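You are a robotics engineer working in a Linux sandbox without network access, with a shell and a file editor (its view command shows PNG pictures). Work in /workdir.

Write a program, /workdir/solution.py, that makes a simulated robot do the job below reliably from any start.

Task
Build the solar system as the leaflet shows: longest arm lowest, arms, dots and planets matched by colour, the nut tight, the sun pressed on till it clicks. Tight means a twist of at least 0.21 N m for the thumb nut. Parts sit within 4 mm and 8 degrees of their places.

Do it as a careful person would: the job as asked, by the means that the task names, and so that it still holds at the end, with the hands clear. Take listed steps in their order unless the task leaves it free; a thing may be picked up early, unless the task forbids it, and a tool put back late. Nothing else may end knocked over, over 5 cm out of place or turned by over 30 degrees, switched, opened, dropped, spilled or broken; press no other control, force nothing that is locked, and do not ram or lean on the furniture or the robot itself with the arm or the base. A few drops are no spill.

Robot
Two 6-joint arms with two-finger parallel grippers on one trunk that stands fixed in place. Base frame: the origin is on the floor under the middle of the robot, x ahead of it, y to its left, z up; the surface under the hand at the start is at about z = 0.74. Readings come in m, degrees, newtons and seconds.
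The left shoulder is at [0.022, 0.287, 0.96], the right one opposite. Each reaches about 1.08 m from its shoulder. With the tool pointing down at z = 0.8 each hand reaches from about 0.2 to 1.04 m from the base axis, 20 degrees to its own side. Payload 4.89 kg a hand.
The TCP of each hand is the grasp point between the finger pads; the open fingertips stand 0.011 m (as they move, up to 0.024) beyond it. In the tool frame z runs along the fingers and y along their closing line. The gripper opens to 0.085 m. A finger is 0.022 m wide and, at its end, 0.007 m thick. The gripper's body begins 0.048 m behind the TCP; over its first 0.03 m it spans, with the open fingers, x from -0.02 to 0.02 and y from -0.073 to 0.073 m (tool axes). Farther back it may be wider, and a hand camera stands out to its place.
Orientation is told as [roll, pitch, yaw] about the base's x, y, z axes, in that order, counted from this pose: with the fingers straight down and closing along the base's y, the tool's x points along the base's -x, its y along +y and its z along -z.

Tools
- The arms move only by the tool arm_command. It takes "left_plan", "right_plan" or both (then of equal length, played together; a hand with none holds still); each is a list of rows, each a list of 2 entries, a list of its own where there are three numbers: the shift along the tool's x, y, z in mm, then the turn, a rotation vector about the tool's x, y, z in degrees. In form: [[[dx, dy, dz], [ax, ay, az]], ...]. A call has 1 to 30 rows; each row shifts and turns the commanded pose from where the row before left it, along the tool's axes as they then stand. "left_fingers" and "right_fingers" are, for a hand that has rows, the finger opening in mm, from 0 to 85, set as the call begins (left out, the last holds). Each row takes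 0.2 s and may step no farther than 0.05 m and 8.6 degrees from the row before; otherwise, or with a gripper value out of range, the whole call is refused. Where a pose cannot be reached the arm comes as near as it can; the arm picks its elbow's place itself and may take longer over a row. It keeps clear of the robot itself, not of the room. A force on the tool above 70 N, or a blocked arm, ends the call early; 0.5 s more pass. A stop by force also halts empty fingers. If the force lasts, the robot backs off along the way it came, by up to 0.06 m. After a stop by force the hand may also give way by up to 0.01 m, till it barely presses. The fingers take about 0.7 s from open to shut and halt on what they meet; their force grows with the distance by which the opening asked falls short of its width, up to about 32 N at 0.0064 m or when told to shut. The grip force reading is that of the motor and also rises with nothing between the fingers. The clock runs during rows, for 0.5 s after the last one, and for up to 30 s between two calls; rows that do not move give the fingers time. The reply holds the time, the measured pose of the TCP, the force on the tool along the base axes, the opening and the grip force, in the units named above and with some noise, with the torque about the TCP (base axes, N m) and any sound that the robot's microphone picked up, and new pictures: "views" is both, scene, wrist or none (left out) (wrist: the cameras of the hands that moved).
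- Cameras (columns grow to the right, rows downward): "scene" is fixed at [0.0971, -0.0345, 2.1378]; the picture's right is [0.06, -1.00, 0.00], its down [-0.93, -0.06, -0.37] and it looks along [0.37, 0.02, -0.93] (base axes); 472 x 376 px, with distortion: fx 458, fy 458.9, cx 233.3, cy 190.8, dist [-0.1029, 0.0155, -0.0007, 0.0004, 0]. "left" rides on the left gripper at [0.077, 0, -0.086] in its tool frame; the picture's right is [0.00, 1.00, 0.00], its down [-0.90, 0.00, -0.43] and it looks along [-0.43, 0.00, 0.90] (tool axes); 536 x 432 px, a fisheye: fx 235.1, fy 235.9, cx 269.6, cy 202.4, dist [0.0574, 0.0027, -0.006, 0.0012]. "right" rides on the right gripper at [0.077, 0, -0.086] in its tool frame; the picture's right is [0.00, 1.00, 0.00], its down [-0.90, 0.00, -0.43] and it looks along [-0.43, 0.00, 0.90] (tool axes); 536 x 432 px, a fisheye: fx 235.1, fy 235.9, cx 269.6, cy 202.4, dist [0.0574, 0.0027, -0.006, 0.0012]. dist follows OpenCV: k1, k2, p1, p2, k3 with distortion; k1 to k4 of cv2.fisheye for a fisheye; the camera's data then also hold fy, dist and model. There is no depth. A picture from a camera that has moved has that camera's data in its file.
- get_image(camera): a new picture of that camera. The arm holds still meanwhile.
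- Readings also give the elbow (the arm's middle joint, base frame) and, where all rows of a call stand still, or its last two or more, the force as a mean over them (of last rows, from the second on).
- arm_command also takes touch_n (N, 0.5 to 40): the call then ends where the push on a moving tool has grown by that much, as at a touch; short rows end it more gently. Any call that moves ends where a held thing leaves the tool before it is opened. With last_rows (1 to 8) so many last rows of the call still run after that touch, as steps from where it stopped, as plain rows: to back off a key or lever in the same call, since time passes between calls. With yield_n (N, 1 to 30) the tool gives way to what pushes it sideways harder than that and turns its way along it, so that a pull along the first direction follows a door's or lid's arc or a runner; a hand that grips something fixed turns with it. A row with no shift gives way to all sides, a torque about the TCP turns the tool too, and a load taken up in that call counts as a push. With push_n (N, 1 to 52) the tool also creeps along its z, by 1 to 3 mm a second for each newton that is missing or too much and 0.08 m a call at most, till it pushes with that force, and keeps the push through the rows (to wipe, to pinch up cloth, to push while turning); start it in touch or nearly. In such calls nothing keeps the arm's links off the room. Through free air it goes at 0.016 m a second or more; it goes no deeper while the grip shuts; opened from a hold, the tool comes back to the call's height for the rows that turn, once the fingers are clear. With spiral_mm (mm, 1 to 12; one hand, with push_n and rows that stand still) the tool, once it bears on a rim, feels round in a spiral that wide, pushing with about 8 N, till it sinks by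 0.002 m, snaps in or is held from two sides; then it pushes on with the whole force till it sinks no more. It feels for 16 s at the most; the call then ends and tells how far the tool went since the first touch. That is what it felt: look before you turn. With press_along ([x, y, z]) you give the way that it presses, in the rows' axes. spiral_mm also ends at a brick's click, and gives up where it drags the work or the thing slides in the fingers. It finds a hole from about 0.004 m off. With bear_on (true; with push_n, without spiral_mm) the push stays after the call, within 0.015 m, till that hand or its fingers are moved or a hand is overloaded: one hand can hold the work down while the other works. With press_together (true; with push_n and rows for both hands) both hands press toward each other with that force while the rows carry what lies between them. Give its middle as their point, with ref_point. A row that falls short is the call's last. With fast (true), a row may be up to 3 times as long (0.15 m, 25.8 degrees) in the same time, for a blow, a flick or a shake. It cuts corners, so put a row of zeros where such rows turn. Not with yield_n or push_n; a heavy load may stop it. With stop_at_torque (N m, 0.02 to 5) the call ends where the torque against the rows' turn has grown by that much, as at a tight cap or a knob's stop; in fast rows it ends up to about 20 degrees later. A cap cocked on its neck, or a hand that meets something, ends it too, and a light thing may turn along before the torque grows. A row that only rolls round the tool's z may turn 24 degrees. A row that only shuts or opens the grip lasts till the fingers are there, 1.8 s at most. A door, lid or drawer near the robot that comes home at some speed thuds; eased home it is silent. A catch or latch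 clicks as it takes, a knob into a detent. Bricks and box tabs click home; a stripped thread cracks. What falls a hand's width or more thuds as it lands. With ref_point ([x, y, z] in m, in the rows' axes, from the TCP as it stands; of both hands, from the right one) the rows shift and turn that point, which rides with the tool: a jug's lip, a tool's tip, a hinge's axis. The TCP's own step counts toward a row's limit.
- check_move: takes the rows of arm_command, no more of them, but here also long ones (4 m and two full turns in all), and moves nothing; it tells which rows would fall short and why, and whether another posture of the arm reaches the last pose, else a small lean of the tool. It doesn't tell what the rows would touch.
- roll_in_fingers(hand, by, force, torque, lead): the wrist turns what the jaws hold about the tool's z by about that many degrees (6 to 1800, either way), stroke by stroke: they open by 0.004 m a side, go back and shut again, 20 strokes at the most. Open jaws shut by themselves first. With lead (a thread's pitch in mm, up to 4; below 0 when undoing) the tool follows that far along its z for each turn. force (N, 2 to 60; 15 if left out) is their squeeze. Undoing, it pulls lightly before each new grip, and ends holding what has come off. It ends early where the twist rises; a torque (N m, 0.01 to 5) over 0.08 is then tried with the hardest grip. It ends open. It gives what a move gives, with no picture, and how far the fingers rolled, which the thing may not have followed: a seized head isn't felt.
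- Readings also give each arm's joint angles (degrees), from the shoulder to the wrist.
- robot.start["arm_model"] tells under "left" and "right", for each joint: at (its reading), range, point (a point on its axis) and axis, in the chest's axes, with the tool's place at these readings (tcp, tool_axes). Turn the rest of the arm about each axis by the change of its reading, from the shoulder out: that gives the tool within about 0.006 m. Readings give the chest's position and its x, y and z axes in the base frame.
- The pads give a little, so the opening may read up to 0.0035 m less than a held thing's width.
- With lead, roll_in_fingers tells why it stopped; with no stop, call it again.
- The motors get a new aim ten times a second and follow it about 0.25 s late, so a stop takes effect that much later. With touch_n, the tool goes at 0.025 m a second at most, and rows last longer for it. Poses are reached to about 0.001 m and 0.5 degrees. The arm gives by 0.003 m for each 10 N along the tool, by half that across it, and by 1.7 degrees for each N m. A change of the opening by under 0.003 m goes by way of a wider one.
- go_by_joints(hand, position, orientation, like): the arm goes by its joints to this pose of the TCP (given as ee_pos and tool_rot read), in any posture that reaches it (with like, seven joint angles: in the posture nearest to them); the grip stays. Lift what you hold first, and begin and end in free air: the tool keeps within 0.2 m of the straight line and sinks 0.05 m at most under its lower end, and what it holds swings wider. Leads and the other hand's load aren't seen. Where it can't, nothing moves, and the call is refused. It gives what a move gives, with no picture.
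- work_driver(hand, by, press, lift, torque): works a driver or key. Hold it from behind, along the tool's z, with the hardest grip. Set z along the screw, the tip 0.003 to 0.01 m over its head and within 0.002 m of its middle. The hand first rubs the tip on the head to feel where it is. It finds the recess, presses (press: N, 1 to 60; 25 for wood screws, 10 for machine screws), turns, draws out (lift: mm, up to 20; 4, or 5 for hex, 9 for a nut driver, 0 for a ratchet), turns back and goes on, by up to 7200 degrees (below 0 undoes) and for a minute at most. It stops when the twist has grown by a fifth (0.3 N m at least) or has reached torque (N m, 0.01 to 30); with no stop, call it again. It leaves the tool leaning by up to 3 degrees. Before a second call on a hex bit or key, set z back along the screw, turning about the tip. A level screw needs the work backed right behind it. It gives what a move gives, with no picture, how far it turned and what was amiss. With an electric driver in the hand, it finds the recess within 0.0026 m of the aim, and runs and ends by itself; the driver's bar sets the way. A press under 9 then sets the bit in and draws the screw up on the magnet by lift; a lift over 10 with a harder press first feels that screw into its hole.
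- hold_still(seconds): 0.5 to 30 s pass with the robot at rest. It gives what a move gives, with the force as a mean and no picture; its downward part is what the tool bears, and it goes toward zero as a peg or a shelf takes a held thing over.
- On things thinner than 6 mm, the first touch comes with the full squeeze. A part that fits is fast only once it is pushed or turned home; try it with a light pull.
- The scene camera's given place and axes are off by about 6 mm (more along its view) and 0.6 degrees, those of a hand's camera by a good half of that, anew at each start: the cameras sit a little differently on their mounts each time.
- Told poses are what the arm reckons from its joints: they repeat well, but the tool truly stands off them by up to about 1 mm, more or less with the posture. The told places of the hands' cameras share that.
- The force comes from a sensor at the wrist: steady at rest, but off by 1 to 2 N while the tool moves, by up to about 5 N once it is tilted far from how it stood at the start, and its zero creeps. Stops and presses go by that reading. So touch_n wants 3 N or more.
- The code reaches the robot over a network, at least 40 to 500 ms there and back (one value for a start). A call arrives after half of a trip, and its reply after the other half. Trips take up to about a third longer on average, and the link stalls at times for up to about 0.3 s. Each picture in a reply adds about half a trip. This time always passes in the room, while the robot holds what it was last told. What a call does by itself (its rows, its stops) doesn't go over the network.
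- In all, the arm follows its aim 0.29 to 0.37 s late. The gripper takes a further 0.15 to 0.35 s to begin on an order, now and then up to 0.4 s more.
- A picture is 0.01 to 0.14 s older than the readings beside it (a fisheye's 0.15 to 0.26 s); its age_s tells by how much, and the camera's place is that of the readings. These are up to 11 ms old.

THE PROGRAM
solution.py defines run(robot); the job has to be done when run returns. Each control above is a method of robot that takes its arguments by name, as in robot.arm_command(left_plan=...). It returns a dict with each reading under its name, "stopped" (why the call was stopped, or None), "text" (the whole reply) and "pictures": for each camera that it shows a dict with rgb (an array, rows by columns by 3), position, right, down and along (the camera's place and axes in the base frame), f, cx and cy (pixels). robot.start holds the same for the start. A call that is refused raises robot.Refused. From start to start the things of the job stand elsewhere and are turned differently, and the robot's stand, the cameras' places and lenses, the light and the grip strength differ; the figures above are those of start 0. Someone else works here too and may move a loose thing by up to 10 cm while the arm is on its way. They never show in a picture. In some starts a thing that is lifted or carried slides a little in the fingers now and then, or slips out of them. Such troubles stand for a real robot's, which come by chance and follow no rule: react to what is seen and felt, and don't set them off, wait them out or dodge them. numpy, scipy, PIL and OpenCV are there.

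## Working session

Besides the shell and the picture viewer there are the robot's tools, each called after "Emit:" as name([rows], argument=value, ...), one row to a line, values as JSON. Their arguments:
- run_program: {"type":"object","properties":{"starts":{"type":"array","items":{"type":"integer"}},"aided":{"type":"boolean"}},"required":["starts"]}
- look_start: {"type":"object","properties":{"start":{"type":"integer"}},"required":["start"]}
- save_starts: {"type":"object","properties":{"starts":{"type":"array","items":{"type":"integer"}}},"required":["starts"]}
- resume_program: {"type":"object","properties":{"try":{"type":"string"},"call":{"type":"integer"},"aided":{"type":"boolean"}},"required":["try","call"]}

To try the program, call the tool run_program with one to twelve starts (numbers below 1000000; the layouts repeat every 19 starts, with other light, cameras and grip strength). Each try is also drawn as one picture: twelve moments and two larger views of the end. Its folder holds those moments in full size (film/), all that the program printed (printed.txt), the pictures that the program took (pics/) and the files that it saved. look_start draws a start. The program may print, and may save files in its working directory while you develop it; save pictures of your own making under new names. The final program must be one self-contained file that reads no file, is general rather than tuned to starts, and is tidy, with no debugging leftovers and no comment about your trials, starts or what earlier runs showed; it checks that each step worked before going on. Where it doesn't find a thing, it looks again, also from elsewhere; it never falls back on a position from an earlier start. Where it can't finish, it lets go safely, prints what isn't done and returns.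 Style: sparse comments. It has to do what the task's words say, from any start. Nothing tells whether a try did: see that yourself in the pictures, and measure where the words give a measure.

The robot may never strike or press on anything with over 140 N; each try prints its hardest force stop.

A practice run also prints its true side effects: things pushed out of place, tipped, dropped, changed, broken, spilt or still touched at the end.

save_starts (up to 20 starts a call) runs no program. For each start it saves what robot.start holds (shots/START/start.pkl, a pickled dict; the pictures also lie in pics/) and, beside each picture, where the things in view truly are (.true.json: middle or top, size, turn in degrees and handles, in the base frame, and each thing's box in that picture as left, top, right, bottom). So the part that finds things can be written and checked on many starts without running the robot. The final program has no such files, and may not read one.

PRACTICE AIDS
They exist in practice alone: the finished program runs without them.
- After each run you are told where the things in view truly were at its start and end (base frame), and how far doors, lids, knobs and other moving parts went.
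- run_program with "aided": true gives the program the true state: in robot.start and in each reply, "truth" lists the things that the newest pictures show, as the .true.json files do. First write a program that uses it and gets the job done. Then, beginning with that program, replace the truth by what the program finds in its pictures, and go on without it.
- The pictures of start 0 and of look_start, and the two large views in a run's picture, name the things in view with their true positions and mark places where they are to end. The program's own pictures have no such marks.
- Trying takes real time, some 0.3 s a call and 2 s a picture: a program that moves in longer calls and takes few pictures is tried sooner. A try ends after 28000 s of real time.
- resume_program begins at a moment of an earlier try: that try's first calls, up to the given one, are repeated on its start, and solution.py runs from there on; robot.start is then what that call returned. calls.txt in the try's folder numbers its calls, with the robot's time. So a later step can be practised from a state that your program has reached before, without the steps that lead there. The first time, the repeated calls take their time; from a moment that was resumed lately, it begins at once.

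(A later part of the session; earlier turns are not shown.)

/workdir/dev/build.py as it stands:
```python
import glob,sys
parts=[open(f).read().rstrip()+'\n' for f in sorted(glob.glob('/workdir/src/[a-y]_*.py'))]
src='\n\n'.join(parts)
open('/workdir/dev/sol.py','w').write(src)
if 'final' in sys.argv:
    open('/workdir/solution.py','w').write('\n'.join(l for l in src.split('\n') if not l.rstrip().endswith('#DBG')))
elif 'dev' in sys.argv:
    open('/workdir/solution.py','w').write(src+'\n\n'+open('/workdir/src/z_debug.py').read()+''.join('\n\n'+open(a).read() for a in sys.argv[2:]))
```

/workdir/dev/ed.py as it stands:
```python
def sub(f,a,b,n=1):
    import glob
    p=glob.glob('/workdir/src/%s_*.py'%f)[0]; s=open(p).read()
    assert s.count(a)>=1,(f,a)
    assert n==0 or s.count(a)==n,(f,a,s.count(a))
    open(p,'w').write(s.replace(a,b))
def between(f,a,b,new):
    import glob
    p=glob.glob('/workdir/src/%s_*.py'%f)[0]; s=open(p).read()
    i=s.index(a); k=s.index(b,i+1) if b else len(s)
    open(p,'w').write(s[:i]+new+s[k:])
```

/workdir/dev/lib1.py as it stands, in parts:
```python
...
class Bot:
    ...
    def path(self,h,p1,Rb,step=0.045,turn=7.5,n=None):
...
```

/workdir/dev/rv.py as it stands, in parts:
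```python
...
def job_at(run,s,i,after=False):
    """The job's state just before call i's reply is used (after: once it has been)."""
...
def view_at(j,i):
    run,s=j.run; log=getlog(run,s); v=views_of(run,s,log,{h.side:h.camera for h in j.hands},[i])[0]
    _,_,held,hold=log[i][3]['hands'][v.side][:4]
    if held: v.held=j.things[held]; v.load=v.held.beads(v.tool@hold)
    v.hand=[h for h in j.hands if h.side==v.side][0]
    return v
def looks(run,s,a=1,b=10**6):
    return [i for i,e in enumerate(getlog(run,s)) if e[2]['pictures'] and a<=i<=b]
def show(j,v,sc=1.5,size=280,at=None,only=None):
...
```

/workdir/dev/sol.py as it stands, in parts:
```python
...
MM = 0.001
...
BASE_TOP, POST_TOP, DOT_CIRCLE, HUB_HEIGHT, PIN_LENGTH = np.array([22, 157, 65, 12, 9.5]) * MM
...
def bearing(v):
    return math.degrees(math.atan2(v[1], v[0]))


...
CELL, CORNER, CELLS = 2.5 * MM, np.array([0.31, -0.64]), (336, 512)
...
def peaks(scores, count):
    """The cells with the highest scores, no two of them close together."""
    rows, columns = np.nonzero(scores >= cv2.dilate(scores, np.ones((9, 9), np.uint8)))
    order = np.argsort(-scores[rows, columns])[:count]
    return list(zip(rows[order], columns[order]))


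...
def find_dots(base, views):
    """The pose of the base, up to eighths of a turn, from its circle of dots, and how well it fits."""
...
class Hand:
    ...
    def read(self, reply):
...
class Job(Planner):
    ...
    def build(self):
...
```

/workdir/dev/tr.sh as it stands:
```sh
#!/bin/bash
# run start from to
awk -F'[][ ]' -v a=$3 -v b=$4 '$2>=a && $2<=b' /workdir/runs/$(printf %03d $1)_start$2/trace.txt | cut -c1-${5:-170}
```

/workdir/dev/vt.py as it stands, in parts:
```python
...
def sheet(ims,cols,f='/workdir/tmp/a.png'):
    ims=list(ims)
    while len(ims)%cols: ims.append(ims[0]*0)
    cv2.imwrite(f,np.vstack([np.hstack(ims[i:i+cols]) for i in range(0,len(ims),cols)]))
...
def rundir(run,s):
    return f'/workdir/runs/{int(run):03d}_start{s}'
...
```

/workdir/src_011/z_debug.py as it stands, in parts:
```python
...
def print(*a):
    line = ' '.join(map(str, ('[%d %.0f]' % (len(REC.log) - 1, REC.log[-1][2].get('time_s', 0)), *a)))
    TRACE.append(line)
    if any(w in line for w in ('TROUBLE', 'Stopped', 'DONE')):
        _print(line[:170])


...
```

Emit:
run_program(starts=[95,96,100,101,103,104,105,106], aided=true)

```text
start 95: the program ran to its end; ended at 2393 s after 939 calls; force stops 0; side effects: none; picture: runs/012_start95/film.png
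truly, at the start (base frame, m): solar system base middle [0.715, 0.05, 0.818], turned -90.0 degrees; purple planet arm middle [0.704, 0.406, 0.806], turned 75.0 degrees; model neptune middle [0.674, -0.083, 0.755], turned -90.0 degrees; teal planet arm middle [0.551, 0.179, 0.8], turned -101.0 degrees; model uranus middle [0.526, 0.035, 0.755], turned -155.0 degrees; yellow planet arm middle [0.866, 0.326, 0.794], turned -24.0 degrees; model saturn middle [0.775, -0.171, 0.768], turned -72.0 degrees; planet ring middle [0.691, -0.361, 0.757], turned -54.0 degrees; orange planet arm middle [0.555, 0.361, 0.788], turned 101.0 degrees; model jupiter middle [0.798, -0.074, 0.761], turned 98.0 degrees; red planet arm middle [0.75, 0.2, 0.782], turned -141.0 degrees; model mars middle [0.704, -0.149, 0.75], turned -49.0 degrees; blue planet arm middle [0.552, -0.264, 0.776], turned -77.0 degrees; model earth middle [0.672, -0.459, 0.752], turned 130.0 degrees; white planet arm middle [0.643, -0.278, 0.77], turned 173.0 degrees; model venus middle [0.497, -0.354, 0.752], turned -34.0 degrees
truly, at the end (base frame, m): solar system base middle [0.714, 0.05, 0.818], turned -91.0 degrees; purple planet arm middle [0.713, -0.031, 0.828], turned -91.0 degrees; model neptune middle [0.62, -0.119, 0.755], turned -90.0 degrees; teal planet arm middle [0.768, 0.104, 0.829], turned 44.0 degrees; model uranus middle [0.526, 0.035, 0.755], turned -155.0 degrees; yellow planet arm middle [0.596, 0.061, 0.794], turned 89.0 degrees; model saturn middle [0.775, -0.171, 0.768], turned -72.0 degrees; planet ring middle [0.691, -0.361, 0.757], turned -54.0 degrees; orange planet arm middle [0.545, 0.369, 0.788], turned 80.0 degrees; model jupiter middle [0.536, 0.155, 0.761], turned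 98.0 degrees; red planet arm middle [0.716, 0.098, 0.826], turned 89.0 degrees; model mars middle [0.575, -0.241, 0.75], turned -160.0 degrees; blue planet arm middle [0.686, 0.022, 0.834], turned -136.0 degrees; model earth middle [0.655, -0.202, 0.752], turned 144.0 degrees; white planet arm middle [0.683, 0.05, 0.842], turned 179.0 degrees; model venus middle [0.497, -0.354, 0.752], turned -34.0 degrees
[82 223] TROUBLE (made) dropping mars [0.63 0.18 0.86]
[84 227] TROUBLE mars slipped out of the fingers
[124 322] TROUBLE purple arm slipped out of the fingers
[217 579] TROUBLE teal arm does not find its seat
[235 615] TROUBLE teal arm does not find its seat
[337 886] TROUBLE yellow arm does not find its seat
[355 923] TROUBLE yellow arm does not find its seat
[430 1105] TROUBLE yellow arm does not find its seat
[448 1141] TROUBLE yellow arm does not find its seat
[448 1141] TROUBLE SKIP yellow arm too many tries
[463 1181] TROUBLE orange arm is not in sight
[517 1317] TROUBLE orange arm does not find its seat
[535 1353] TROUBLE orange arm does not find its seat
[595 1497] TROUBLE orange arm does not find its seat
[597 1501] TROUBLE SKIP orange arm too many tries
[678 1730] TROUBLE (made) dropping grey arm [ 0.59 -0.4   0.82]
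[680 1734] TROUBLE grey arm slipped out of the fingers
[749 1912] TROUBLE mars does not find its seat
[761 1946] TROUBLE mars does not find its seat
[812 2074] TROUBLE mars does not find its seat
[824 2109] TROUBLE mars does not find its seat
[824 2109] TROUBLE SKIP mars too many tries
[852 2180] TROUBLE earth does not find its seat
[864 2215] TROUBLE earth does not find its seat
[914 2330] TROUBLE earth does not find its seat
[926 2363] TROUBLE earth does not find its seat
[926 2363] TROUBLE SKIP earth too many tries
[939 2393] DONE

start 96: the program ran to its end; ended at 2598 s after 982 calls; force stops 0; side effects: none; picture: runs/012_start96/film.png
truly, at the start (base frame, m): solar system base middle [0.505, -0.004, 0.818], turned 92.0 degrees; purple planet arm middle [0.525, 0.312, 0.806], turned 93.0 degrees; model neptune middle [0.644, -0.308, 0.765], turned -155.0 degrees; teal planet arm middle [0.394, 0.239, 0.8], turned 104.0 degrees; model uranus middle [0.69, -0.498, 0.755], turned 54.0 degrees; yellow planet arm middle [0.719, 0.226, 0.794], turned -102.0 degrees; model saturn middle [0.473, -0.423, 0.758], turned 92.0 degrees; planet ring middle [0.477, -0.36, 0.757], turned -55.0 degrees; orange planet arm middle [0.47, 0.298, 0.788], turned 92.0 degrees; model jupiter middle [0.557, -0.142, 0.761], turned 161.0 degrees; red planet arm middle [0.633, 0.33, 0.782], turned 92.0 degrees; model mars middle [0.699, -0.176, 0.75], turned -131.0 degrees; blue planet arm middle [0.377, -0.275, 0.776], turned -78.0 degrees; model earth middle [0.763, -0.061, 0.752], turned -44.0 degrees; white planet arm middle [0.462, -0.247, 0.77], turned -77.0 degrees; model venus middle [0.757, -0.448, 0.752], turned 134.0 degrees
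truly, at the end (base frame, m): solar system base middle [0.505, -0.004, 0.818], turned 92.0 degrees; purple planet arm middle [0.502, 0.077, 0.828], turned 92.0 degrees; model neptune middle [0.499, 0.168, 0.9], turned -126.0 degrees; teal planet arm middle [0.455, -0.057, 0.834], turned -133.0 degrees; model uranus middle [0.399, -0.116, 0.9], turned 84.0 degrees; yellow planet arm middle [0.568, -0.002, 0.84], turned 2.0 degrees; model saturn middle [0.641, 0.001, 0.903], turned 121.0 degrees; planet ring middle [0.64, 0.001, 0.902], turned -41.0 degrees; orange planet arm middle [0.466, 0.033, 0.846], turned 137.0 degrees; model jupiter middle [0.836, -0.383, 0.761], turned -142.0 degrees; red planet arm middle [0.507, -0.049, 0.852], turned -88.0 degrees; model mars middle [0.509, -0.104, 0.894], turned -146.0 degrees; blue planet arm middle [0.53, 0.023, 0.858], turned 47.0 degrees; model earth middle [0.563, 0.057, 0.896], turned -44.0 degrees; white planet arm middle [0.476, -0.005, 0.863], turned -178.0 degrees; model venus middle [0.438, -0.006, 0.896], turned 164.0 degrees
[126 328] TROUBLE (made) dropping orange arm [0.47 0.25 0.77]
[128 332] TROUBLE orange arm slipped out of the fingers
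[243 615] TROUBLE grey arm is not in sight
[355 1034] TROUBLE (made) dropping earth [0.56 0.06 0.99]
[357 1037] TROUBLE earth slipped out of the fingers
[386 1093] TROUBLE earth is not in sight
[412 1152] TROUBLE earth is not in sight
[438 1215] TROUBLE earth is not in sight
[467 1302] TROUBLE earth is not in sight
[467 1302] TROUBLE SKIP earth too many tries
[503 1384] TROUBLE (made) dropping mercury [ 0.55 -0.04  0.93]
[505 1388] TROUBLE mercury slipped out of the fingers
[544 1484] TROUBLE (made) dropping ring [ 0.52 -0.3   0.99]
[546 1488] TROUBLE ring slipped out of the fingers
[663 1787] TROUBLE SKIP mercury too many tries
[741 1962] TROUBLE (made) dropping jupiter [ 0.52 -0.08  0.99]
[743 1966] TROUBLE jupiter slipped out of the fingers
[922 2449] TROUBLE SKIP jupiter too many tries
[981 2593] DONE

start 100: the program ran to its end; ended at 2157 s after 802 calls; force stops 0; side effects: none; picture: runs/012_start100/film.png
truly, at the start (base frame, m): solar system base middle [0.651, 0.182, 0.818], turned -50.0 degrees; purple planet arm middle [0.676, 0.45, 0.806], turned 83.0 degrees; model neptune middle [0.848, -0.021, 0.755], turned -46.0 degrees; teal planet arm middle [0.517, 0.419, 0.8], turned 94.0 degrees; model uranus middle [0.69, -0.232, 0.755], turned 63.0 degrees; yellow planet arm middle [0.871, 0.288, 0.794], turned 49.0 degrees; model saturn middle [0.764, -0.104, 0.758], turned 21.0 degrees; planet ring middle [0.678, -0.309, 0.757], turned -85.0 degrees; orange planet arm middle [0.593, 0.402, 0.788], turned 104.0 degrees; model jupiter middle [0.761, -0.046, 0.761], turned -34.0 degrees; red planet arm middle [0.745, 0.436, 0.782], turned 99.0 degrees; model mars middle [0.568, -0.35, 0.75], turned 142.0 degrees; blue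 planet arm middle [0.559, -0.158, 0.776], turned 96.0 degrees; model earth middle [0.879, -0.184, 0.752], turned 30.0 degrees; white planet arm middle [0.66, -0.097, 0.77], turned 34.0 degrees; model venus middle [0.805, -0.193, 0.762], turned -163.0 degrees
truly, at the end (base frame, m): solar system base middle [0.65, 0.183, 0.818], turned -54.0 degrees; purple planet arm middle [0.697, 0.117, 0.828], turned -54.0 degrees; model neptune middle [0.848, -0.021, 0.755], turned -46.0 degrees; teal planet arm middle [0.662, 0.254, 0.834], turned 81.0 degrees; model uranus middle [0.584, -0.224, 0.756], turned 23.0 degrees; yellow planet arm middle [0.599, 0.146, 0.84], turned -144.0 degrees; model saturn middle [0.764, -0.104, 0.758], turned 21.0 degrees; planet ring middle [0.648, -0.073, 0.742], turned -123.0 degrees; orange planet arm middle [0.705, 0.176, 0.845], turned -8.0 degrees; model jupiter middle [0.761, -0.046, 0.761], turned -34.0 degrees; red planet arm middle [0.623, 0.222, 0.85], turned 126.0 degrees; model mars middle [0.646, 0.257, 0.772], turned -61.0 degrees; blue planet arm middle [0.748, -0.174, 0.755], turned -35.0 degrees; model earth middle [0.879, -0.184, 0.752], turned 30.0 degrees; white planet arm middle [0.674, 0.202, 0.852], turned 36.0 degrees; model venus middle [0.563, -0.014, 0.752], turned -161.0 degrees
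[147 424] TROUBLE red arm slipped out of the fingers
[206 569] TROUBLE (made) dropping blue arm [ 0.58 -0.12  0.96]
[208 572] TROUBLE blue arm slipped out of the fingers
[246 673] TROUBLE (made) dropping venus [ 0.62 -0.02  0.86]
[248 677] TROUBLE venus slipped out of the fingers
[302 809] TROUBLE no free place for uranus
[304 813] TROUBLE (made) dropping uranus [ 0.69 -0.23  0.96]
[306 817] TROUBLE uranus slipped out of the fingers
[335 877] TROUBLE SKIP blue arm too many tries
[348 915] TROUBLE (made) dropping white arm [0.65 0.18 0.94]
[350 919] TROUBLE white arm slipped out of the fingers
[378 978] TROUBLE white arm is not in sight
[404 1048] TROUBLE white arm is not in sight
[430 1120] TROUBLE white arm is not in sight
[456 1187] TROUBLE white arm is not in sight
[456 1187] TROUBLE SKIP white arm too many tries
[502 1330] TROUBLE grey arm does not find its seat
[521 1370] TROUBLE grey arm does not find its seat
[552 1446] TROUBLE grey arm slipped out of the fingers
[607 1582] TROUBLE grey arm does not find its seat
[609 1586] TROUBLE SKIP grey arm too many tries
[633 1656] TROUBLE (made) dropping mars [0.59 0.26 0.93]
[635 1660] TROUBLE mars slipped out of the fingers
[674 1768] TROUBLE (made) dropping ring [ 0.65 -0.14  0.99]
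[676 1773] TROUBLE ring slipped out of the fingers
[795 2142] TROUBLE SKIP mars too many tries
[802 2157] DONE

start 101: the program ran to its end; ended at 197 s after 84 calls; force stops 0; side effects: none; picture: runs/012_start101/film.png
truly, at the start (base frame, m): solar system base middle [0.591, 0.117, 0.818], turned 171.0 degrees; purple planet arm middle [0.635, 0.325, 0.806], turned 90.0 degrees; model neptune middle [0.625, -0.42, 0.755], turned 71.0 degrees; teal planet arm middle [0.497, 0.319, 0.8], turned 91.0 degrees; model uranus middle [0.555, -0.313, 0.755], turned 176.0 degrees; yellow planet arm middle [0.798, 0.087, 0.794], turned 52.0 degrees; model saturn middle [0.782, -0.466, 0.759], turned -76.0 degrees; planet ring middle [0.592, -0.368, 0.757], turned -103.0 degrees; orange planet arm middle [0.551, 0.298, 0.788], turned 95.0 degrees; model jupiter middle [0.789, -0.113, 0.761], turned 97.0 degrees; red planet arm middle [0.815, 0.258, 0.782], turned -132.0 degrees; model mars middle [0.87, -0.169, 0.75], turned -34.0 degrees; blue planet arm middle [0.488, -0.208, 0.776], turned -77.0 degrees; model earth middle [0.678, -0.212, 0.752], turned -154.0 degrees; white planet arm middle [0.611, -0.128, 0.77], turned 0.0 degrees; model venus middle [0.648, -0.302, 0.752], turned 9.0 degrees
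truly, at the end (base frame, m): solar system base middle [0.591, 0.117, 0.818], turned 171.0 degrees; purple planet arm middle [0.635, 0.325, 0.806], turned 90.0 degrees; model neptune middle [0.625, -0.42, 0.755], turned 71.0 degrees; teal planet arm middle [0.497, 0.319, 0.8], turned 91.0 degrees; model uranus middle [0.555, -0.313, 0.755], turned 176.0 degrees; yellow planet arm middle [0.798, 0.087, 0.794], turned 52.0 degrees; model saturn middle [0.782, -0.466, 0.759], turned -76.0 degrees; planet ring middle [0.592, -0.368, 0.757], turned -103.0 degrees; orange planet arm middle [0.551, 0.298, 0.788], turned 95.0 degrees; model jupiter middle [0.789, -0.113, 0.761], turned 97.0 degrees; red planet arm middle [0.815, 0.258, 0.782], turned -132.0 degrees; model mars middle [0.87, -0.169, 0.75], turned -34.0 degrees; blue planet arm middle [0.488, -0.208, 0.776], turned -77.0 degrees; model earth middle [0.678, -0.212, 0.752], turned -154.0 degrees; white planet arm middle [0.611, -0.128, 0.77], turned 0.0 degrees; model venus middle [0.648, -0.302, 0.752], turned 9.0 degrees
[55 133] TROUBLE SKIP purple arm the base is not in sight
[59 144] TROUBLE teal arm is not in sight
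Traceback (most recent call last):
  File "solution.py", line 1917, in run
    inner(REC)
    ~~~~~^^^^^
  File "solution.py", line 1862, in run
    job.build()
    ~~~~~~~~~^^
  File "solution.py", line 1961, in _build2
    return _build(self)
  File "solution.py", line 1833, in build
    self.advance(part)
    ~~~~~~~~~~~~^^^^^^
  File "solution.py", line 1802, in advance
    elif part.name != 'sun' and self.in_place(part, part.pose):
                                ~~~~~~~~~~~~~^^^^^^^^^^^^^^^^^
  File "solution.py", line 1439, in in_place
    distance, turned = apart(pose, self.goal(part))
                                   ~~~~~~~~~^^^^^^
  File "solution.py", line 1357, in goal
    return pose @ frame(height * Z, turn(Z, 45 * self.dots[part.colour]))
                                                 ~~~~~~~~~^^^^^^^^^^^^^
TypeError: 'NoneType' object is not subscriptable

start 103: the program ran to its end; ended at 2583 s after 948 calls; force stops 0; side effects: none; picture: runs/012_start103/film.png
truly, at the start (base frame, m): solar system base middle [0.711, -0.056, 0.818], turned -76.0 degrees; purple planet arm middle [0.682, 0.302, 0.806], turned 84.0 degrees; model neptune middle [0.778, -0.292, 0.765], turned 180.0 degrees; teal planet arm middle [0.548, 0.181, 0.8], turned 89.0 degrees; model uranus middle [0.882, -0.056, 0.755], turned 41.0 degrees; yellow planet arm middle [0.872, 0.268, 0.794], turned -56.0 degrees; model saturn middle [0.91, -0.182, 0.758], turned -54.0 degrees; planet ring middle [0.661, -0.453, 0.757], turned -80.0 degrees; orange planet arm middle [0.614, 0.135, 0.788], turned 84.0 degrees; model jupiter middle [0.84, -0.528, 0.761], turned 131.0 degrees; red planet arm middle [0.771, 0.254, 0.782], turned 91.0 degrees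; model mars middle [0.705, -0.442, 0.75], turned 177.0 degrees; blue planet arm middle [0.563, -0.178, 0.776], turned 104.0 degrees; model earth middle [0.901, -0.301, 0.752], turned -92.0 degrees; white planet arm middle [0.702, -0.269, 0.77], turned -98.0 degrees; model venus middle [0.738, -0.538, 0.752], turned -123.0 degrees
truly, at the end (base frame, m): solar system base middle [0.711, -0.056, 0.818], turned -76.0 degrees; purple planet arm middle [0.73, -0.134, 0.828], turned -76.0 degrees; model neptune middle [0.752, -0.222, 0.9], turned 115.0 degrees; teal planet arm middle [0.747, 0.007, 0.834], turned 60.0 degrees; model uranus middle [0.788, 0.077, 0.9], turned 31.0 degrees; yellow planet arm middle [0.65, -0.072, 0.84], turned -165.0 degrees; model saturn middle [0.579, -0.09, 0.903], turned 36.0 degrees; planet ring middle [0.579, -0.091, 0.902], turned -152.0 degrees; orange planet arm middle [0.757, -0.084, 0.846], turned -31.0 degrees; model jupiter middle [0.795, -0.147, 0.762], turned 60.0 degrees; red planet arm middle [0.699, -0.012, 0.852], turned 105.0 degrees; model mars middle [0.685, 0.041, 0.894], turned -104.0 degrees; blue planet arm middle [0.692, -0.088, 0.858], turned -121.0 degrees; model earth middle [0.668, -0.128, 0.896], turned -92.0 degrees; white planet arm middle [0.739, -0.049, 0.863], turned 14.0 degrees; model venus middle [0.776, -0.039, 0.896], turned -47.0 degrees
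[106 281] TROUBLE (made) dropping yellow arm [0.84 0.31 0.82]
[108 284] TROUBLE yellow arm slipped out of the fingers
[249 651] TROUBLE grey arm slipped out of the fingers
[312 790] TROUBLE (made) dropping nut [ 0.71 -0.06  0.95]
[314 794] TROUBLE nut slipped out of the fingers
[372 1097] TROUBLE (made) dropping mars [0.68 0.04 0.94]
[374 1100] TROUBLE mars slipped out of the fingers
[434 1262] TROUBLE (made) dropping uranus [ 0.61 -0.25  0.86]
[436 1266] TROUBLE uranus slipped out of the fingers
[467 1341] TROUBLE mars is not in sight
[498 1414] TROUBLE mars is not in sight
[498 1414] TROUBLE SKIP mars too many tries
[575 1607] TROUBLE (made) dropping neptune [ 0.76 -0.26  0.99]
[577 1610] TROUBLE neptune slipped out of the fingers
[742 2043] TROUBLE jupiter slipped out of the fingers
[778 2126] TROUBLE (made) dropping ring [ 0.62 -0.28  0.85]
[780 2131] TROUBLE ring slipped out of the fingers
[891 2442] TROUBLE the fingers shut to 4 mm on ring
[891 2442] TROUBLE SKIP jupiter too many tries
[947 2578] DONE

start 104: the program ran to its end; ended at 175 s after 84 calls; force stops 0; side effects: none; picture: runs/012_start104/film.png
truly, at the start (base frame, m): solar system base middle [0.552, -0.046, 0.818], turned -87.0 degrees; purple planet arm middle [0.539, 0.346, 0.806], turned 72.0 degrees; model neptune middle [0.491, -0.343, 0.755], turned -132.0 degrees; teal planet arm middle [0.529, 0.149, 0.8], turned 10.0 degrees; model uranus middle [0.743, 0.029, 0.755], turned 33.0 degrees; yellow planet arm middle [0.743, 0.206, 0.794], turned 113.0 degrees; model saturn middle [0.544, -0.41, 0.777], turned 73.0 degrees; planet ring middle [0.52, -0.41, 0.757], turned -90.0 degrees; orange planet arm middle [0.44, 0.336, 0.788], turned 90.0 degrees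; model jupiter middle [0.74, -0.337, 0.761], turned 44.0 degrees; red planet arm middle [0.643, 0.293, 0.782], turned 99.0 degrees; model mars middle [0.653, -0.282, 0.76], turned 60.0 degrees; blue planet arm middle [0.389, -0.133, 0.776], turned -13.0 degrees; model earth middle [0.466, -0.428, 0.752], turned -105.0 degrees; white planet arm middle [0.533, -0.217, 0.77], turned -91.0 degrees; model venus middle [0.664, -0.491, 0.752], turned 2.0 degrees
truly, at the end (base frame, m): solar system base middle [0.552, -0.046, 0.818], turned -87.0 degrees; purple planet arm middle [0.539, 0.346, 0.806], turned 72.0 degrees; model neptune middle [0.491, -0.343, 0.755], turned -132.0 degrees; teal planet arm middle [0.529, 0.149, 0.8], turned 10.0 degrees; model uranus middle [0.743, 0.029, 0.755], turned 33.0 degrees; yellow planet arm middle [0.743, 0.206, 0.794], turned 113.0 degrees; model saturn middle [0.544, -0.41, 0.777], turned 73.0 degrees; planet ring middle [0.52, -0.41, 0.757], turned -90.0 degrees; orange planet arm middle [0.44, 0.336, 0.788], turned 90.0 degrees; model jupiter middle [0.74, -0.337, 0.761], turned 44.0 degrees; red planet arm middle [0.643, 0.293, 0.782], turned 99.0 degrees; model mars middle [0.653, -0.282, 0.76], turned 60.0 degrees; blue planet arm middle [0.389, -0.133, 0.776], turned -13.0 degrees; model earth middle [0.466, -0.428, 0.752], turned -105.0 degrees; white planet arm middle [0.533, -0.217, 0.77], turned -91.0 degrees; model venus middle [0.664, -0.491, 0.752], turned 2.0 degrees
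[55 118] TROUBLE SKIP purple arm the base is not in sight
[59 129] TROUBLE teal arm is not in sight
Traceback (most recent call last):
  File "solution.py", line 1917, in run
    inner(REC)
    ~~~~~^^^^^
  File "solution.py", line 1862, in run
    job.build()
    ~~~~~~~~~^^
  File "solution.py", line 1961, in _build2
    return _build(self)
  File "solution.py", line 1831, in build
    self.recover()
    ~~~~~~~~~~~~^^
  File "solution.py", line 1818, in recover
    self.look_again()
    ~~~~~~~~~~~~~~~^^
  File "solution.py", line 1177, in look_again
    self.find(views)
    ~~~~~~~~~^^^^^^^
  File "solution.py", line 1144, in find
    extra = self.other_guesses(thing, views) if last else []
            ~~~~~~~~~~~~~~~~~~^^^^^^^^^^^^^^
  File "solution.py", line 1367, in other_guesses
    found += [(self.goal(thing) @ frame(height * Z, turn(Y, lean)), 0.2)
               ~~~~~~~~~^^^^^^^
  File "solution.py", line 1354, in goal
    pose = support.pose if support.mounted or support is self.base else self.goal(support)
                                                                        ~~~~~~~~~^^^^^^^^^
  File "solution.py", line 1354, in goal
    pose = support.pose if support.mounted or support is self.base else self.goal(support)
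                                                                        ~~~~~~~~~^^^^^^^^^
  File "solution.py", line 1357, in goal
    return pose @ frame(height * Z, turn(Z, 45 * self.dots[part.colour]))
                                                 ~~~~~~~~~^^^^^^^^^^^^^
TypeError: 'NoneType' object is not subscriptable

start 105: the program ran to its end; ended at 2874 s after 1001 calls; force stops 0; side effects: solar uranus on the floor; picture: runs/012_start105/film.png
truly, at the start (base frame, m): solar system base middle [0.676, 0.105, 0.818], turned -28.0 degrees; purple planet arm middle [0.64, 0.336, 0.806], turned 95.0 degrees; model neptune middle [0.86, -0.344, 0.755], turned 13.0 degrees; teal planet arm middle [0.485, 0.464, 0.8], turned 106.0 degrees; model uranus middle [0.844, 0.006, 0.755], turned -159.0 degrees; yellow planet arm middle [0.881, 0.328, 0.794], turned -164.0 degrees; model saturn middle [0.62, -0.426, 0.758], turned 96.0 degrees; planet ring middle [0.623, -0.349, 0.757], turned -89.0 degrees; orange planet arm middle [0.566, 0.307, 0.788], turned 99.0 degrees; model jupiter middle [0.625, -0.35, 0.775], turned 160.0 degrees; red planet arm middle [0.743, 0.326, 0.782], turned 107.0 degrees; model mars middle [0.839, -0.256, 0.75], turned 62.0 degrees; blue planet arm middle [0.485, -0.224, 0.776], turned -113.0 degrees; model earth middle [0.824, -0.092, 0.752], turned -126.0 degrees; white planet arm middle [0.587, -0.207, 0.77], turned -115.0 degrees; model venus middle [0.722, -0.148, 0.752], turned -39.0 degrees
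truly, at the end (base frame, m): solar system base middle [0.676, 0.105, 0.818], turned -28.0 degrees; purple planet arm middle [0.748, 0.068, 0.828], turned -28.0 degrees; model neptune middle [0.828, 0.026, 0.9], turned -27.0 degrees; teal planet arm middle [0.654, 0.174, 0.834], turned 108.0 degrees; model uranus middle [0.425, -0.256, 0.016], turned 28.0 degrees; yellow planet arm middle [0.647, 0.049, 0.84], turned -117.0 degrees; model saturn middle [0.613, -0.015, 0.903], turned 141.0 degrees; planet ring middle [0.613, -0.015, 0.902], turned -59.0 degrees; orange planet arm middle [0.728, 0.121, 0.846], turned 17.0 degrees; model jupiter middle [0.788, 0.14, 0.906], turned -176.0 degrees; red planet arm middle [0.635, 0.126, 0.852], turned 152.0 degrees; model mars middle [0.588, 0.151, 0.894], turned 75.0 degrees; blue planet arm middle [0.687, 0.07, 0.858], turned -73.0 degrees; model earth middle [0.701, 0.026, 0.896], turned -96.0 degrees; white planet arm middle [0.689, 0.131, 0.863], turned 62.0 degrees; model venus middle [0.708, 0.165, 0.896], turned 80.0 degrees
[66 179] TROUBLE (made) dropping uranus [0.51 0.03 0.86]
[68 183] TROUBLE uranus slipped out of the fingers
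[152 414] TROUBLE (made) dropping yellow arm [0.68 0.1  0.94]
[154 418] TROUBLE yellow arm slipped out of the fingers
[216 581] TROUBLE (made) dropping orange arm [0.68 0.11 0.94]
[218 585] TROUBLE orange arm slipped out of the fingers
[397 1242] TROUBLE (made) dropping mars [0.59 0.15 0.93]
[399 1246] TROUBLE mars slipped out of the fingers
[456 1423] TROUBLE no free place for jupiter
[458 1427] TROUBLE no free place for jupiter
[486 1483] TROUBLE no free place for jupiter
[486 1483] TROUBLE SKIP mars too many tries
[519 1604] TROUBLE (made) dropping venus [ 0.72 -0.14  0.82]
[521 1609] TROUBLE venus slipped out of the fingers
[618 1871] TROUBLE (made) dropping mercury [0.63 0.09 0.91]
[620 1875] TROUBLE (made) still held 0.018
[622 1878] TROUBLE mercury does not find its seat
[659 1970] TROUBLE neptune slipped out of the fingers
[743 2211] TROUBLE neptune does not find its seat
[758 2247] TROUBLE uranus is not in sight
[787 2307] TROUBLE uranus is not in sight
[813 2373] TROUBLE uranus is not in sight
[839 2438] TROUBLE uranus is not in sight
[865 2506] TROUBLE uranus is not in sight
[865 2506] TROUBLE SKIP uranus too many tries
[900 2610] TROUBLE jupiter does not find its seat
[925 2676] TROUBLE (made) dropping ring [ 0.62 -0.35  0.83]
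[927 2680] TROUBLE ring slipped out of the fingers
[1000 2868] DONE

start 106: the program ran to its end; ended at 3164 s after 1262 calls; force stops 0; side effects: none; picture: runs/012_start106/film.png
truly, at the start (base frame, m): solar system base middle [0.545, 0.066, 0.818], turned -84.0 degrees; purple planet arm middle [0.568, 0.465, 0.806], turned 99.0 degrees; model neptune middle [0.777, -0.191, 0.755], turned -15.0 degrees; teal planet arm middle [0.374, 0.454, 0.8], turned 83.0 degrees; model uranus middle [0.494, -0.231, 0.755], turned -7.0 degrees; yellow planet arm middle [0.712, 0.249, 0.794], turned 7.0 degrees; model saturn middle [0.54, -0.335, 0.772], turned -127.0 degrees; planet ring middle [0.538, -0.337, 0.757], turned -78.0 degrees; orange planet arm middle [0.478, 0.4, 0.788], turned -99.0 degrees; model jupiter middle [0.683, -0.397, 0.761], turned -175.0 degrees; red planet arm middle [0.46, 0.243, 0.782], turned 171.0 degrees; model mars middle [0.551, -0.407, 0.75], turned 46.0 degrees; blue planet arm middle [0.379, -0.019, 0.776], turned -70.0 degrees; model earth middle [0.768, 0.083, 0.752], turned 20.0 degrees; white planet arm middle [0.514, -0.093, 0.77], turned -21.0 degrees; model venus middle [0.683, -0.037, 0.752], turned 70.0 degrees
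truly, at the end (base frame, m): solar system base middle [0.571, 0.014, 0.818], turned -84.0 degrees; purple planet arm middle [0.579, -0.066, 0.828], turned -84.0 degrees; model neptune middle [0.588, -0.156, 0.899], turned -46.0 degrees; teal planet arm middle [0.618, 0.074, 0.83], turned 51.0 degrees; model uranus middle [0.659, 0.279, 0.755], turned 41.0 degrees; yellow planet arm middle [0.508, 0.011, 0.842], turned -174.0 degrees; model saturn middle [0.448, 0.24, 0.758], turned 108.0 degrees; planet ring middle [0.524, 0.377, 0.742], turned 17.0 degrees; orange planet arm middle [0.614, -0.017, 0.847], turned -39.0 degrees; model jupiter middle [0.683, -0.397, 0.761], turned -175.0 degrees; red planet arm middle [0.567, 0.062, 0.85], turned 96.0 degrees; model mars middle [0.562, 0.119, 0.889], turned 104.0 degrees; blue planet arm middle [0.546, -0.017, 0.858], turned -129.0 degrees; model earth middle [0.514, -0.056, 0.892], turned 3.0 degrees; white planet arm middle [0.602, 0.017, 0.867], turned 6.0 degrees; model venus middle [0.637, 0.022, 0.9], turned 150.0 degrees
[124 316] TROUBLE (made) dropping yellow arm [0.57 0.01 0.94]
[126 320] TROUBLE yellow arm slipped out of the fingers
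[185 453] TROUBLE (made) dropping venus [ 0.68 -0.04  0.8 ]
[187 456] TROUBLE venus slipped out of the fingers
[240 571] TROUBLE (made) dropping orange arm [0.49 0.46 0.82]
[242 574] TROUBLE orange arm slipped out of the fingers
[301 707] TROUBLE (made) dropping red arm [0.51 0.23 0.98]
[303 711] TROUBLE red arm slipped out of the fingers
[396 926] TROUBLE (made) dropping white arm [ 0.54 -0.02  0.99]
[398 930] TROUBLE white arm slipped out of the fingers
[474 1112] TROUBLE (made) dropping grey arm [0.57 0.01 0.97]
[476 1116] TROUBLE grey arm slipped out of the fingers
[647 1528] TROUBLE SKIP grey arm too many tries
[679 1598] TROUBLE mars is not seen at its place
[840 2090] TROUBLE SKIP mars too many tries
[870 2156] TROUBLE earth is not seen at its place
[895 2201] TROUBLE earth is not in sight
[921 2276] TROUBLE earth is not in sight
[947 2352] TROUBLE earth is not in sight
[973 2431] TROUBLE earth is not in sight
[973 2431] TROUBLE SKIP earth too many tries
[1005 2528] TROUBLE venus is not seen at its place
[1046 2644] TROUBLE venus does not find its seat
[1098 2766] TROUBLE venus is not seen at its place
[1176 2957] TROUBLE uranus does not find its seat
[1188 2986] TROUBLE uranus does not find its seat
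[1238 3108] TROUBLE uranus does not find its seat
[1250 3139] TROUBLE uranus does not find its seat
[1250 3139] TROUBLE SKIP uranus too many tries
[1262 3164] DONE
```

```bash
cd /workdir
cat > tmp/t6.py <<'E'
import sys,glob; sys.path.insert(0,'dev')
from rv import *
ims=[]
for s in (101,104):
    L=looks(12,s,1,55); print(L); print(open(rundir(12,s)+'/trace.txt').read()[:200])
    j=job_at(12,s,55); print(j.base.position)
    V=[view_at(j,i) for i in L[-7:]]
    print([ (v.i,v.side,find_dots(j.base,[v])[0][:3,3],round(find_dots(j.base,[v])[1],2)) for v in V]); print(find_dots(j.base,V[-2:]))
    ims+=[show(j,v,1,330) for v in V[-2:]]
sheet(ims,4)
E
python3 tmp/t6.py
```

```text
[3, 5, 7, 9, 11, 13, 16, 18, 20, 22, 24, 26, 28, 30, 32, 34, 36, 38, 40, 43, 45, 47, 49, 51, 53, 55]
[40 92] right 13 misfit 0.15 [ 2.83  0.57 -3.34]
[55 133] TROUBLE SKIP purple arm the base is not in sight
[59 144] TROUBLE teal arm is not in sight

[0.59 0.12 0.74]
[(43, 'left', array([0.59, 0.12, 0.74]), np.float64(0.97)), (45, 'left', array([0.59, 0.12, 0.74]), np.float64(0.94)), (47, 'left', array([0.59, 0.12, 0.74]), np.float64(0.97)), (49, 'left', array([0.59, 0.12, 0.74]), np.float64(0.96)), (51, 'left', array([0.59, 0.12, 0.74]), np.float64(0.96)), (53, 'left', array([0.59, 0.12, 0.74]), np.float64(0.98)), (55, 'left', array([0.46, 0.64, 0.74]), 0.0)]
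(array([[ 0.95, -0.31,  0.  ,  0.34],
       [ 0.31,  0.95,  0.  , -0.09],
       [ 0.  ,  0.  ,  1.  ,  0.74],
       [ 0.  ,  0.  ,  0.  ,  1.  ]]), np.float64(0.16577659074346973))
[3, 5, 7, 9, 11, 13, 16, 18, 20, 22, 24, 26, 28, 30, 32, 34, 36, 38, 40, 43, 45, 47, 49, 51, 53, 55]
[40 82] right 13 misfit 0.14 [ 2.58 -5.66 -8.81]
[55 118] TROUBLE SKIP purple arm the base is not in sight
[59 129] TROUBLE teal arm is not in sight

[ 0.55 -0.05  0.74]
[(43, 'left', array([ 0.55, -0.04,  0.74]), np.float64(1.0)), (45, 'left', array([ 0.55, -0.04,  0.74]), np.float64(0.96)), (47, 'left', array([ 0.55, -0.05,  0.74]), np.float64(0.91)), (49, 'left', array([ 0.55, -0.05,  0.74]), np.float64(0.96)), (51, 'left', array([ 0.55, -0.05,  0.73]), np.float64(0.94)), (53, 'left', array([ 0.55, -0.04,  0.74]), np.float64(0.96)), (55, 'left', array([ 0.31, -0.03,  0.74]), np.float64(0.33))]
(array([[ 0.91,  0.41,  0.  ,  0.31],
       [-0.41,  0.91,  0.  , -0.01],
       [ 0.  ,  0.  ,  1.  ,  0.74],
       [ 0.  ,  0.  ,  0.  ,  1.  ]]), np.float64(0.283095131559549))
```

View /workdir/tmp/a.png

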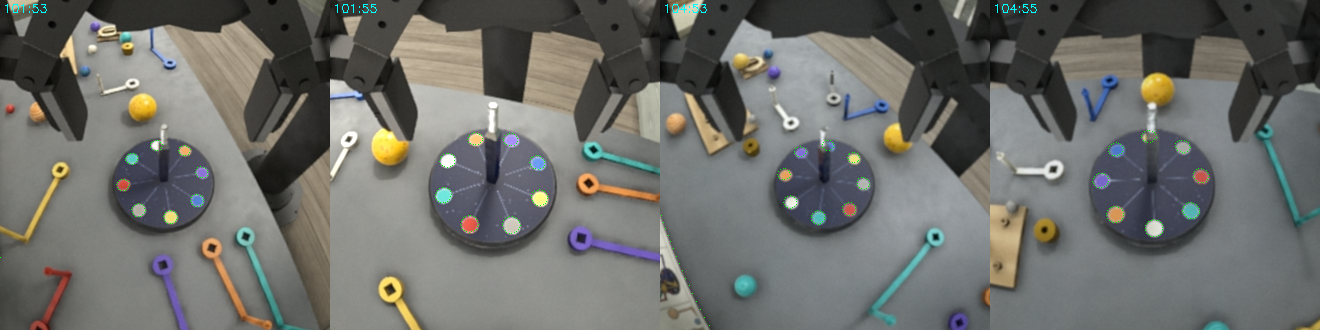

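```bash
cd /workdir && cat > tmp/e3.py <<'E'
import sys; sys.path.insert(0,'dev')
from ed import *
between('c','    band, face = ','        yaw = bearing((real','''    band = np.abs(radius - DOT_CIRCLE) < 8 * MM
    real, imaginary, mean, square = (cv2.filter2D(image ** power, -1, band * wave / band.sum()) for power, wave in
                                     ((1, np.cos(phase)), (1, np.sin(phase)), (1, 1), (2, 1)))
    found = []
    for cell in peaks((real ** 2 + imaginary ** 2) / (square - mean ** 2 + 0.02), 8):
''')
E
python3 tmp/e3.py; python3 dev/build.py; cat > tmp/t6.py <<'E'
import sys,glob; sys.path.insert(0,'dev')
from rv import *
pk=sol.peaks
def pk2(sc,n):
    r=pk(sc,n); pk2.v=[sc[c] for c in r]; pk2.c=r; return r
sol.peaks=pk2
for run in map(int,sys.argv[1:]):
  for d in sorted(glob.glob('runs/%03d_start*'%run)):
    s=int(d.split('start')[1]); L=looks(run,s,1,55); j=job_at(run,s,55)
    V=[view_at(j,i) for i in L]; out=[]
    for vs in [V[:12]]+[[v] for v in V[12:]]:
        p,sh=find_dots(j.base,vs); out.append((sh,pk2.v[0]/pk2.v[1],np.linalg.norm(CORNER+np.array(pk2.c[0])*CELL-p[:2,3])*1000))
    o=np.array(out); print(run,s,o[:,:2].min(0),o[:,2].max().round(1),end='; ')
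E
python3 tmp/t6.py 11 > tmp/o1 2>&1 & python3 tmp/t6.py 12; wait; cat tmp/o1
```

```text
12 100 [0.88 3.07] 2.5; 12 101 [0.9  2.95] 1.7; 12 103 [0.67 2.47] 2.8; 12 104 [0.78 2.39] 3.4; 12 105 [0.78 2.17] 2.8; 12 106 [0.88 2.88] 3.0; 12 95 [0.77 2.72] 2.8; 12 96 [0.93 3.19] 3.2; 11 13 [0.72 2.33] 3.3; 11 14 [0.78 3.33] 3.1; 11 16 [0.93 2.84] 1.8; 11 18 [0.69 2.75] 3.0; 11 2 [0.82 2.69] 1.8; 11 3 [0.86 2.57] 1.7; 11 4 [0.78 3.17] 1.6; 11 7 [0.71 2.48] 3.6; 
```

```bash
cd /workdir && dev/tr.sh 12 95 150 340 150 | grep -v " hold\|hole from"
```

```text
[154 396] pick purple arm left aside cost 3.1 tilt -14 share 0.93 
[163 422] aside purple arm [0.58 0.04 0.85] cost 5.4 tilt 0
[172 455] pick purple arm right mount cost 3.9 tilt 45 share 0.92 
[183 484] mount purple arm cost 1.7 tilt 45
[185 494]   slide 73.83210397752305 [711.3  41.3] [-0.3, 44.7, -110.7] [ 1.3 -0.7 -1. ] 
[186 500]   slide 22.032103977522976 [711.2  41.5] [-0.3, 44.7, -110.7] [ 1.4 -0.5 -0.9] 
[187 503]   slide 4.5321039775230165 [711.3  41.4] [0.1, 45.0, -110.4] [ 2.8 -0.9  8.8] 
[187 503]  down 0 left 0.0 [ 2.8 -0.9  8.8] [ 0.83 -0.14] [-0.12 -0.03 -0.19]
[190 510]  seated purple arm 0.98 [-0.23 -0.22 -0.04] [ 0.05  0.01 -0.56]
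[195 527] pick teal arm left mount cost 1.8 tilt 45 share 0.81 
[206 555] mount teal arm cost 1.7 tilt 33
[208 563]   slide 82.3233495010861 [712.5  47.6] [0.4, 33.7, -133.7] [-0.5  0.3  3.6] stopped in row 21 (left hand): the force on the tool changed by 
[208 563]  down 0 left 77.8 [-0.5  0.3  3.6] [1.43 1.18] [ 0.19 -0.61 -0.04]
[209 565]   slide 82.02334950108614 [712.3  47.5] [0.6, 34.1, -133.5] [-0.1 -0.1  3.3] stopped in row 5 (left hand): the force on the tool changed by 
[209 565]  down 0 left 77.5 [-0.1 -0.1  3.3] [1.23 1.08] [ 0.37 -1.01  0.05]
[211 568]   slide 82.82334950108606 [712.5  47.3] [0.7, 34.4, -131.3] [-1.2  0.3  3.1] stopped in row 5 (left hand): the force on the tool changed by 
[211 568]  down 2.5 left 78.3 [-1.2  0.3  3.1] [1.43 0.88] [ 0.55 -1.26  2.19]
[213 572]   slide 82.82334950108606 [712.   47.5] [0.7, 34.6, -135.3] [-0.6 -0.8  2.1] stopped in row 6 (left hand): the force on the tool changed by 
[213 572]  down -5 left 78.3 [-0.6 -0.8  2.1] [0.93 1.08] [ 0.65 -1.42 -1.81]
[215 575]   slide 84.12334950108612 [712.5  47.3] [1.2, 34.6, -128.7] [-1.5  0.8  2.7] stopped in row 5 (left hand): the force on the tool changed by 
[215 575]  down 7.5 left 79.6 [-1.5  0.8  2.7] [1.43 0.88] [ 0.46 -1.69  4.51]
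[217 579]   slide 85.4233495010861 [712.   47.8] [1.3, 34.7, -137.6] [-0.4 -0.1  2.9] stopped in row 5 (left hand): the force on the tool changed by a
[217 579]  down -10 left 80.9 [-0.4 -0.1  2.9] [0.93 1.38] [ 0.33 -1.85 -4.45]
[217 579] TROUBLE teal arm does not find its seat
[224 590] mount teal arm cost 1.7 tilt 33
[226 599]   slide 81.44306439126692 [712.7  47.1] [-0.5, 33.9, -133.5] [-0.3 -0.3  3.8] stopped in row 20 (left hand): the force on the tool changed b
[226 599]  down 0 left 76.9 [-0.3 -0.3  3.8] [1.38 0.53] [ 0.86 -0.2   0.14]
[227 601]   slide 81.14306439126695 [712.5  47. ] [-0.4, 34.2, -133.4] [-1.1 -0.1  3.8] stopped in row 5 (left hand): the force on the tool changed by
[227 601]  down 0 left 76.6 [-1.1 -0.1  3.8] [1.18 0.43] [ 1.02 -0.47  0.18]
[229 604]   slide 82.04306439126697 [712.6  46.9] [-0.3, 34.3, -131.0] [-1.   0.2  3.9] stopped in row 5 (left hand): the force on the tool changed by
[229 604]  down 2.5 left 77.5 [-1.   0.2  3.9] [1.28 0.33] [ 1.04 -0.57  2.53]
[231 608]   slide 81.54306439126691 [712.1  47.1] [-0.2, 34.7, -135.1] [ 0.4 -0.9  2. ] stopped in row 6 (left hand): the force on the tool changed by
[231 608]  down -5 left 77.0 [ 0.4 -0.9  2. ] [0.78 0.53] [ 1.25 -0.95 -1.63]
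[233 611]   slide 82.44306439126692 [712.5  46.5] [-0.1, 34.9, -128.3] [-1.5  0.2  2.4] stopped in row 6 (left hand): the force on the tool changed by
[233 611]  down 7.5 left 77.9 [-1.5  0.2  2.4] [ 1.18 -0.07] [ 1.4  -1.07  5.12]
[235 615]   slide 83.84306439126688 [711.9  47.2] [-0.3, 35.2, -138.1] [ 0.8 -0.6  3.3] stopped in row 6 (left hand): the force on the tool changed by
[235 615]  down -10 left 79.3 [ 0.8 -0.6  3.3] [0.58 0.63] [ 1.63 -1.28 -4.57]
[235 615] TROUBLE teal arm does not find its seat
[268 696] aside teal arm [0.6  0.14 0.77] cost 3.0 tilt 0
[276 722] pick teal arm left mount cost 1.9 tilt 45 share 0.83 
[287 750] mount teal arm cost 1.1 tilt 45
[289 760]   slide 60.04570854846558 [707.7  43.9] [0.5, 44.7, -135.6] [ 0.3 -2.8  3.4] 
[290 766]   slide 9.245708548465625 [707.6  44.1] [0.5, 44.7, -135.6] [ 0.7 -3.1  4.6] 
[291 768]   slide 4.545708548465588 [707.6  43.7] [0.6, 45.1, -135.5] [-1.2 -1.7 13.1] 
[291 768]  down 0 left 0.0 [-1.2 -1.7 13.1] [-0.52 -0.56] [-0.01 -0.29 -0.29]
[294 774]  seated teal arm 0.83 [-0.08 -0.38  0.03] [ 0.13 -0.02 -0.02]
[299 792] pick jupiter right aside cost 0.9 tilt -0 share 1.00 
[307 812] aside jupiter [0.54 0.16 0.77] cost 2.2 tilt 0
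[316 840] pick yellow arm left mount cost 2.3 tilt 35 share 0.80 
[326 861] mount yellow arm cost 1.3 tilt 35
[328 869]   slide 79.69607868495687 [711.7  56.3] [0.3, 35.1, 114.8] [-0.2  0.3 -1.7] stopped in row 17 (left hand): the force on the tool changed by 
[328 869]  down 0 left 75.2 [-0.2  0.3 -1.7] [-0.63  0.08] [-0.34  0.02 -0.08]
[329 871]   slide 79.59607868495688 [711.6  56.5] [0.0, 35.5, 114.5] [-0.6  0.2 -1.3] stopped in row 6 (left hand): the force on the tool changed by a
[329 871]  down 0 left 75.1 [-0.6  0.2 -1.3] [-0.73  0.28] [-0.6  -0.37 -0.2 ]
[331 875]   slide 79.59607868495688 [711.2  56.4] [-0.2, 35.9, 116.9] [-0.1 -0.2 -1.8] stopped in row 7 (left hand): the force on the tool changed by 
[331 875]  down 2.5 left 75.1 [-0.1 -0.2 -1.8] [-1.13  0.18] [-0.88 -0.7   2.31]
[333 878]   slide 79.59607868495688 [711.8  56.8] [-0.3, 36.2, 111.9] [-0.7  0.3 -1.9] stopped in row 7 (left hand): the force on the tool changed by 
[333 878]  down -5 left 75.1 [-0.7  0.3 -1.9] [-0.53  0.58] [-1.16 -0.85 -2.63]
[335 882]   slide 79.59607868495688 [710.9  56.5] [-0.3, 36.6, 119.3] [-0.3  0.  -1.8] stopped in row 7 (left hand): the force on the tool changed by 
[335 882]  down 7.5 left 75.1 [-0.3  0.  -1.8] [-1.43  0.28] [-1.46 -1.11  4.77]
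[337 886]   slide 79.59607868495688 [711.8  57.1] [-0.5, 36.9, 109.1] [-0.4 -0.4 -2.2] stopped in row 7 (left hand): the force on the tool changed by 
[337 886]  down -10 left 75.1 [-0.4 -0.4 -2.2] [-0.53  0.88] [-1.77 -1.24 -5.31]
[337 886] TROUBLE yellow arm does not find its seat
```

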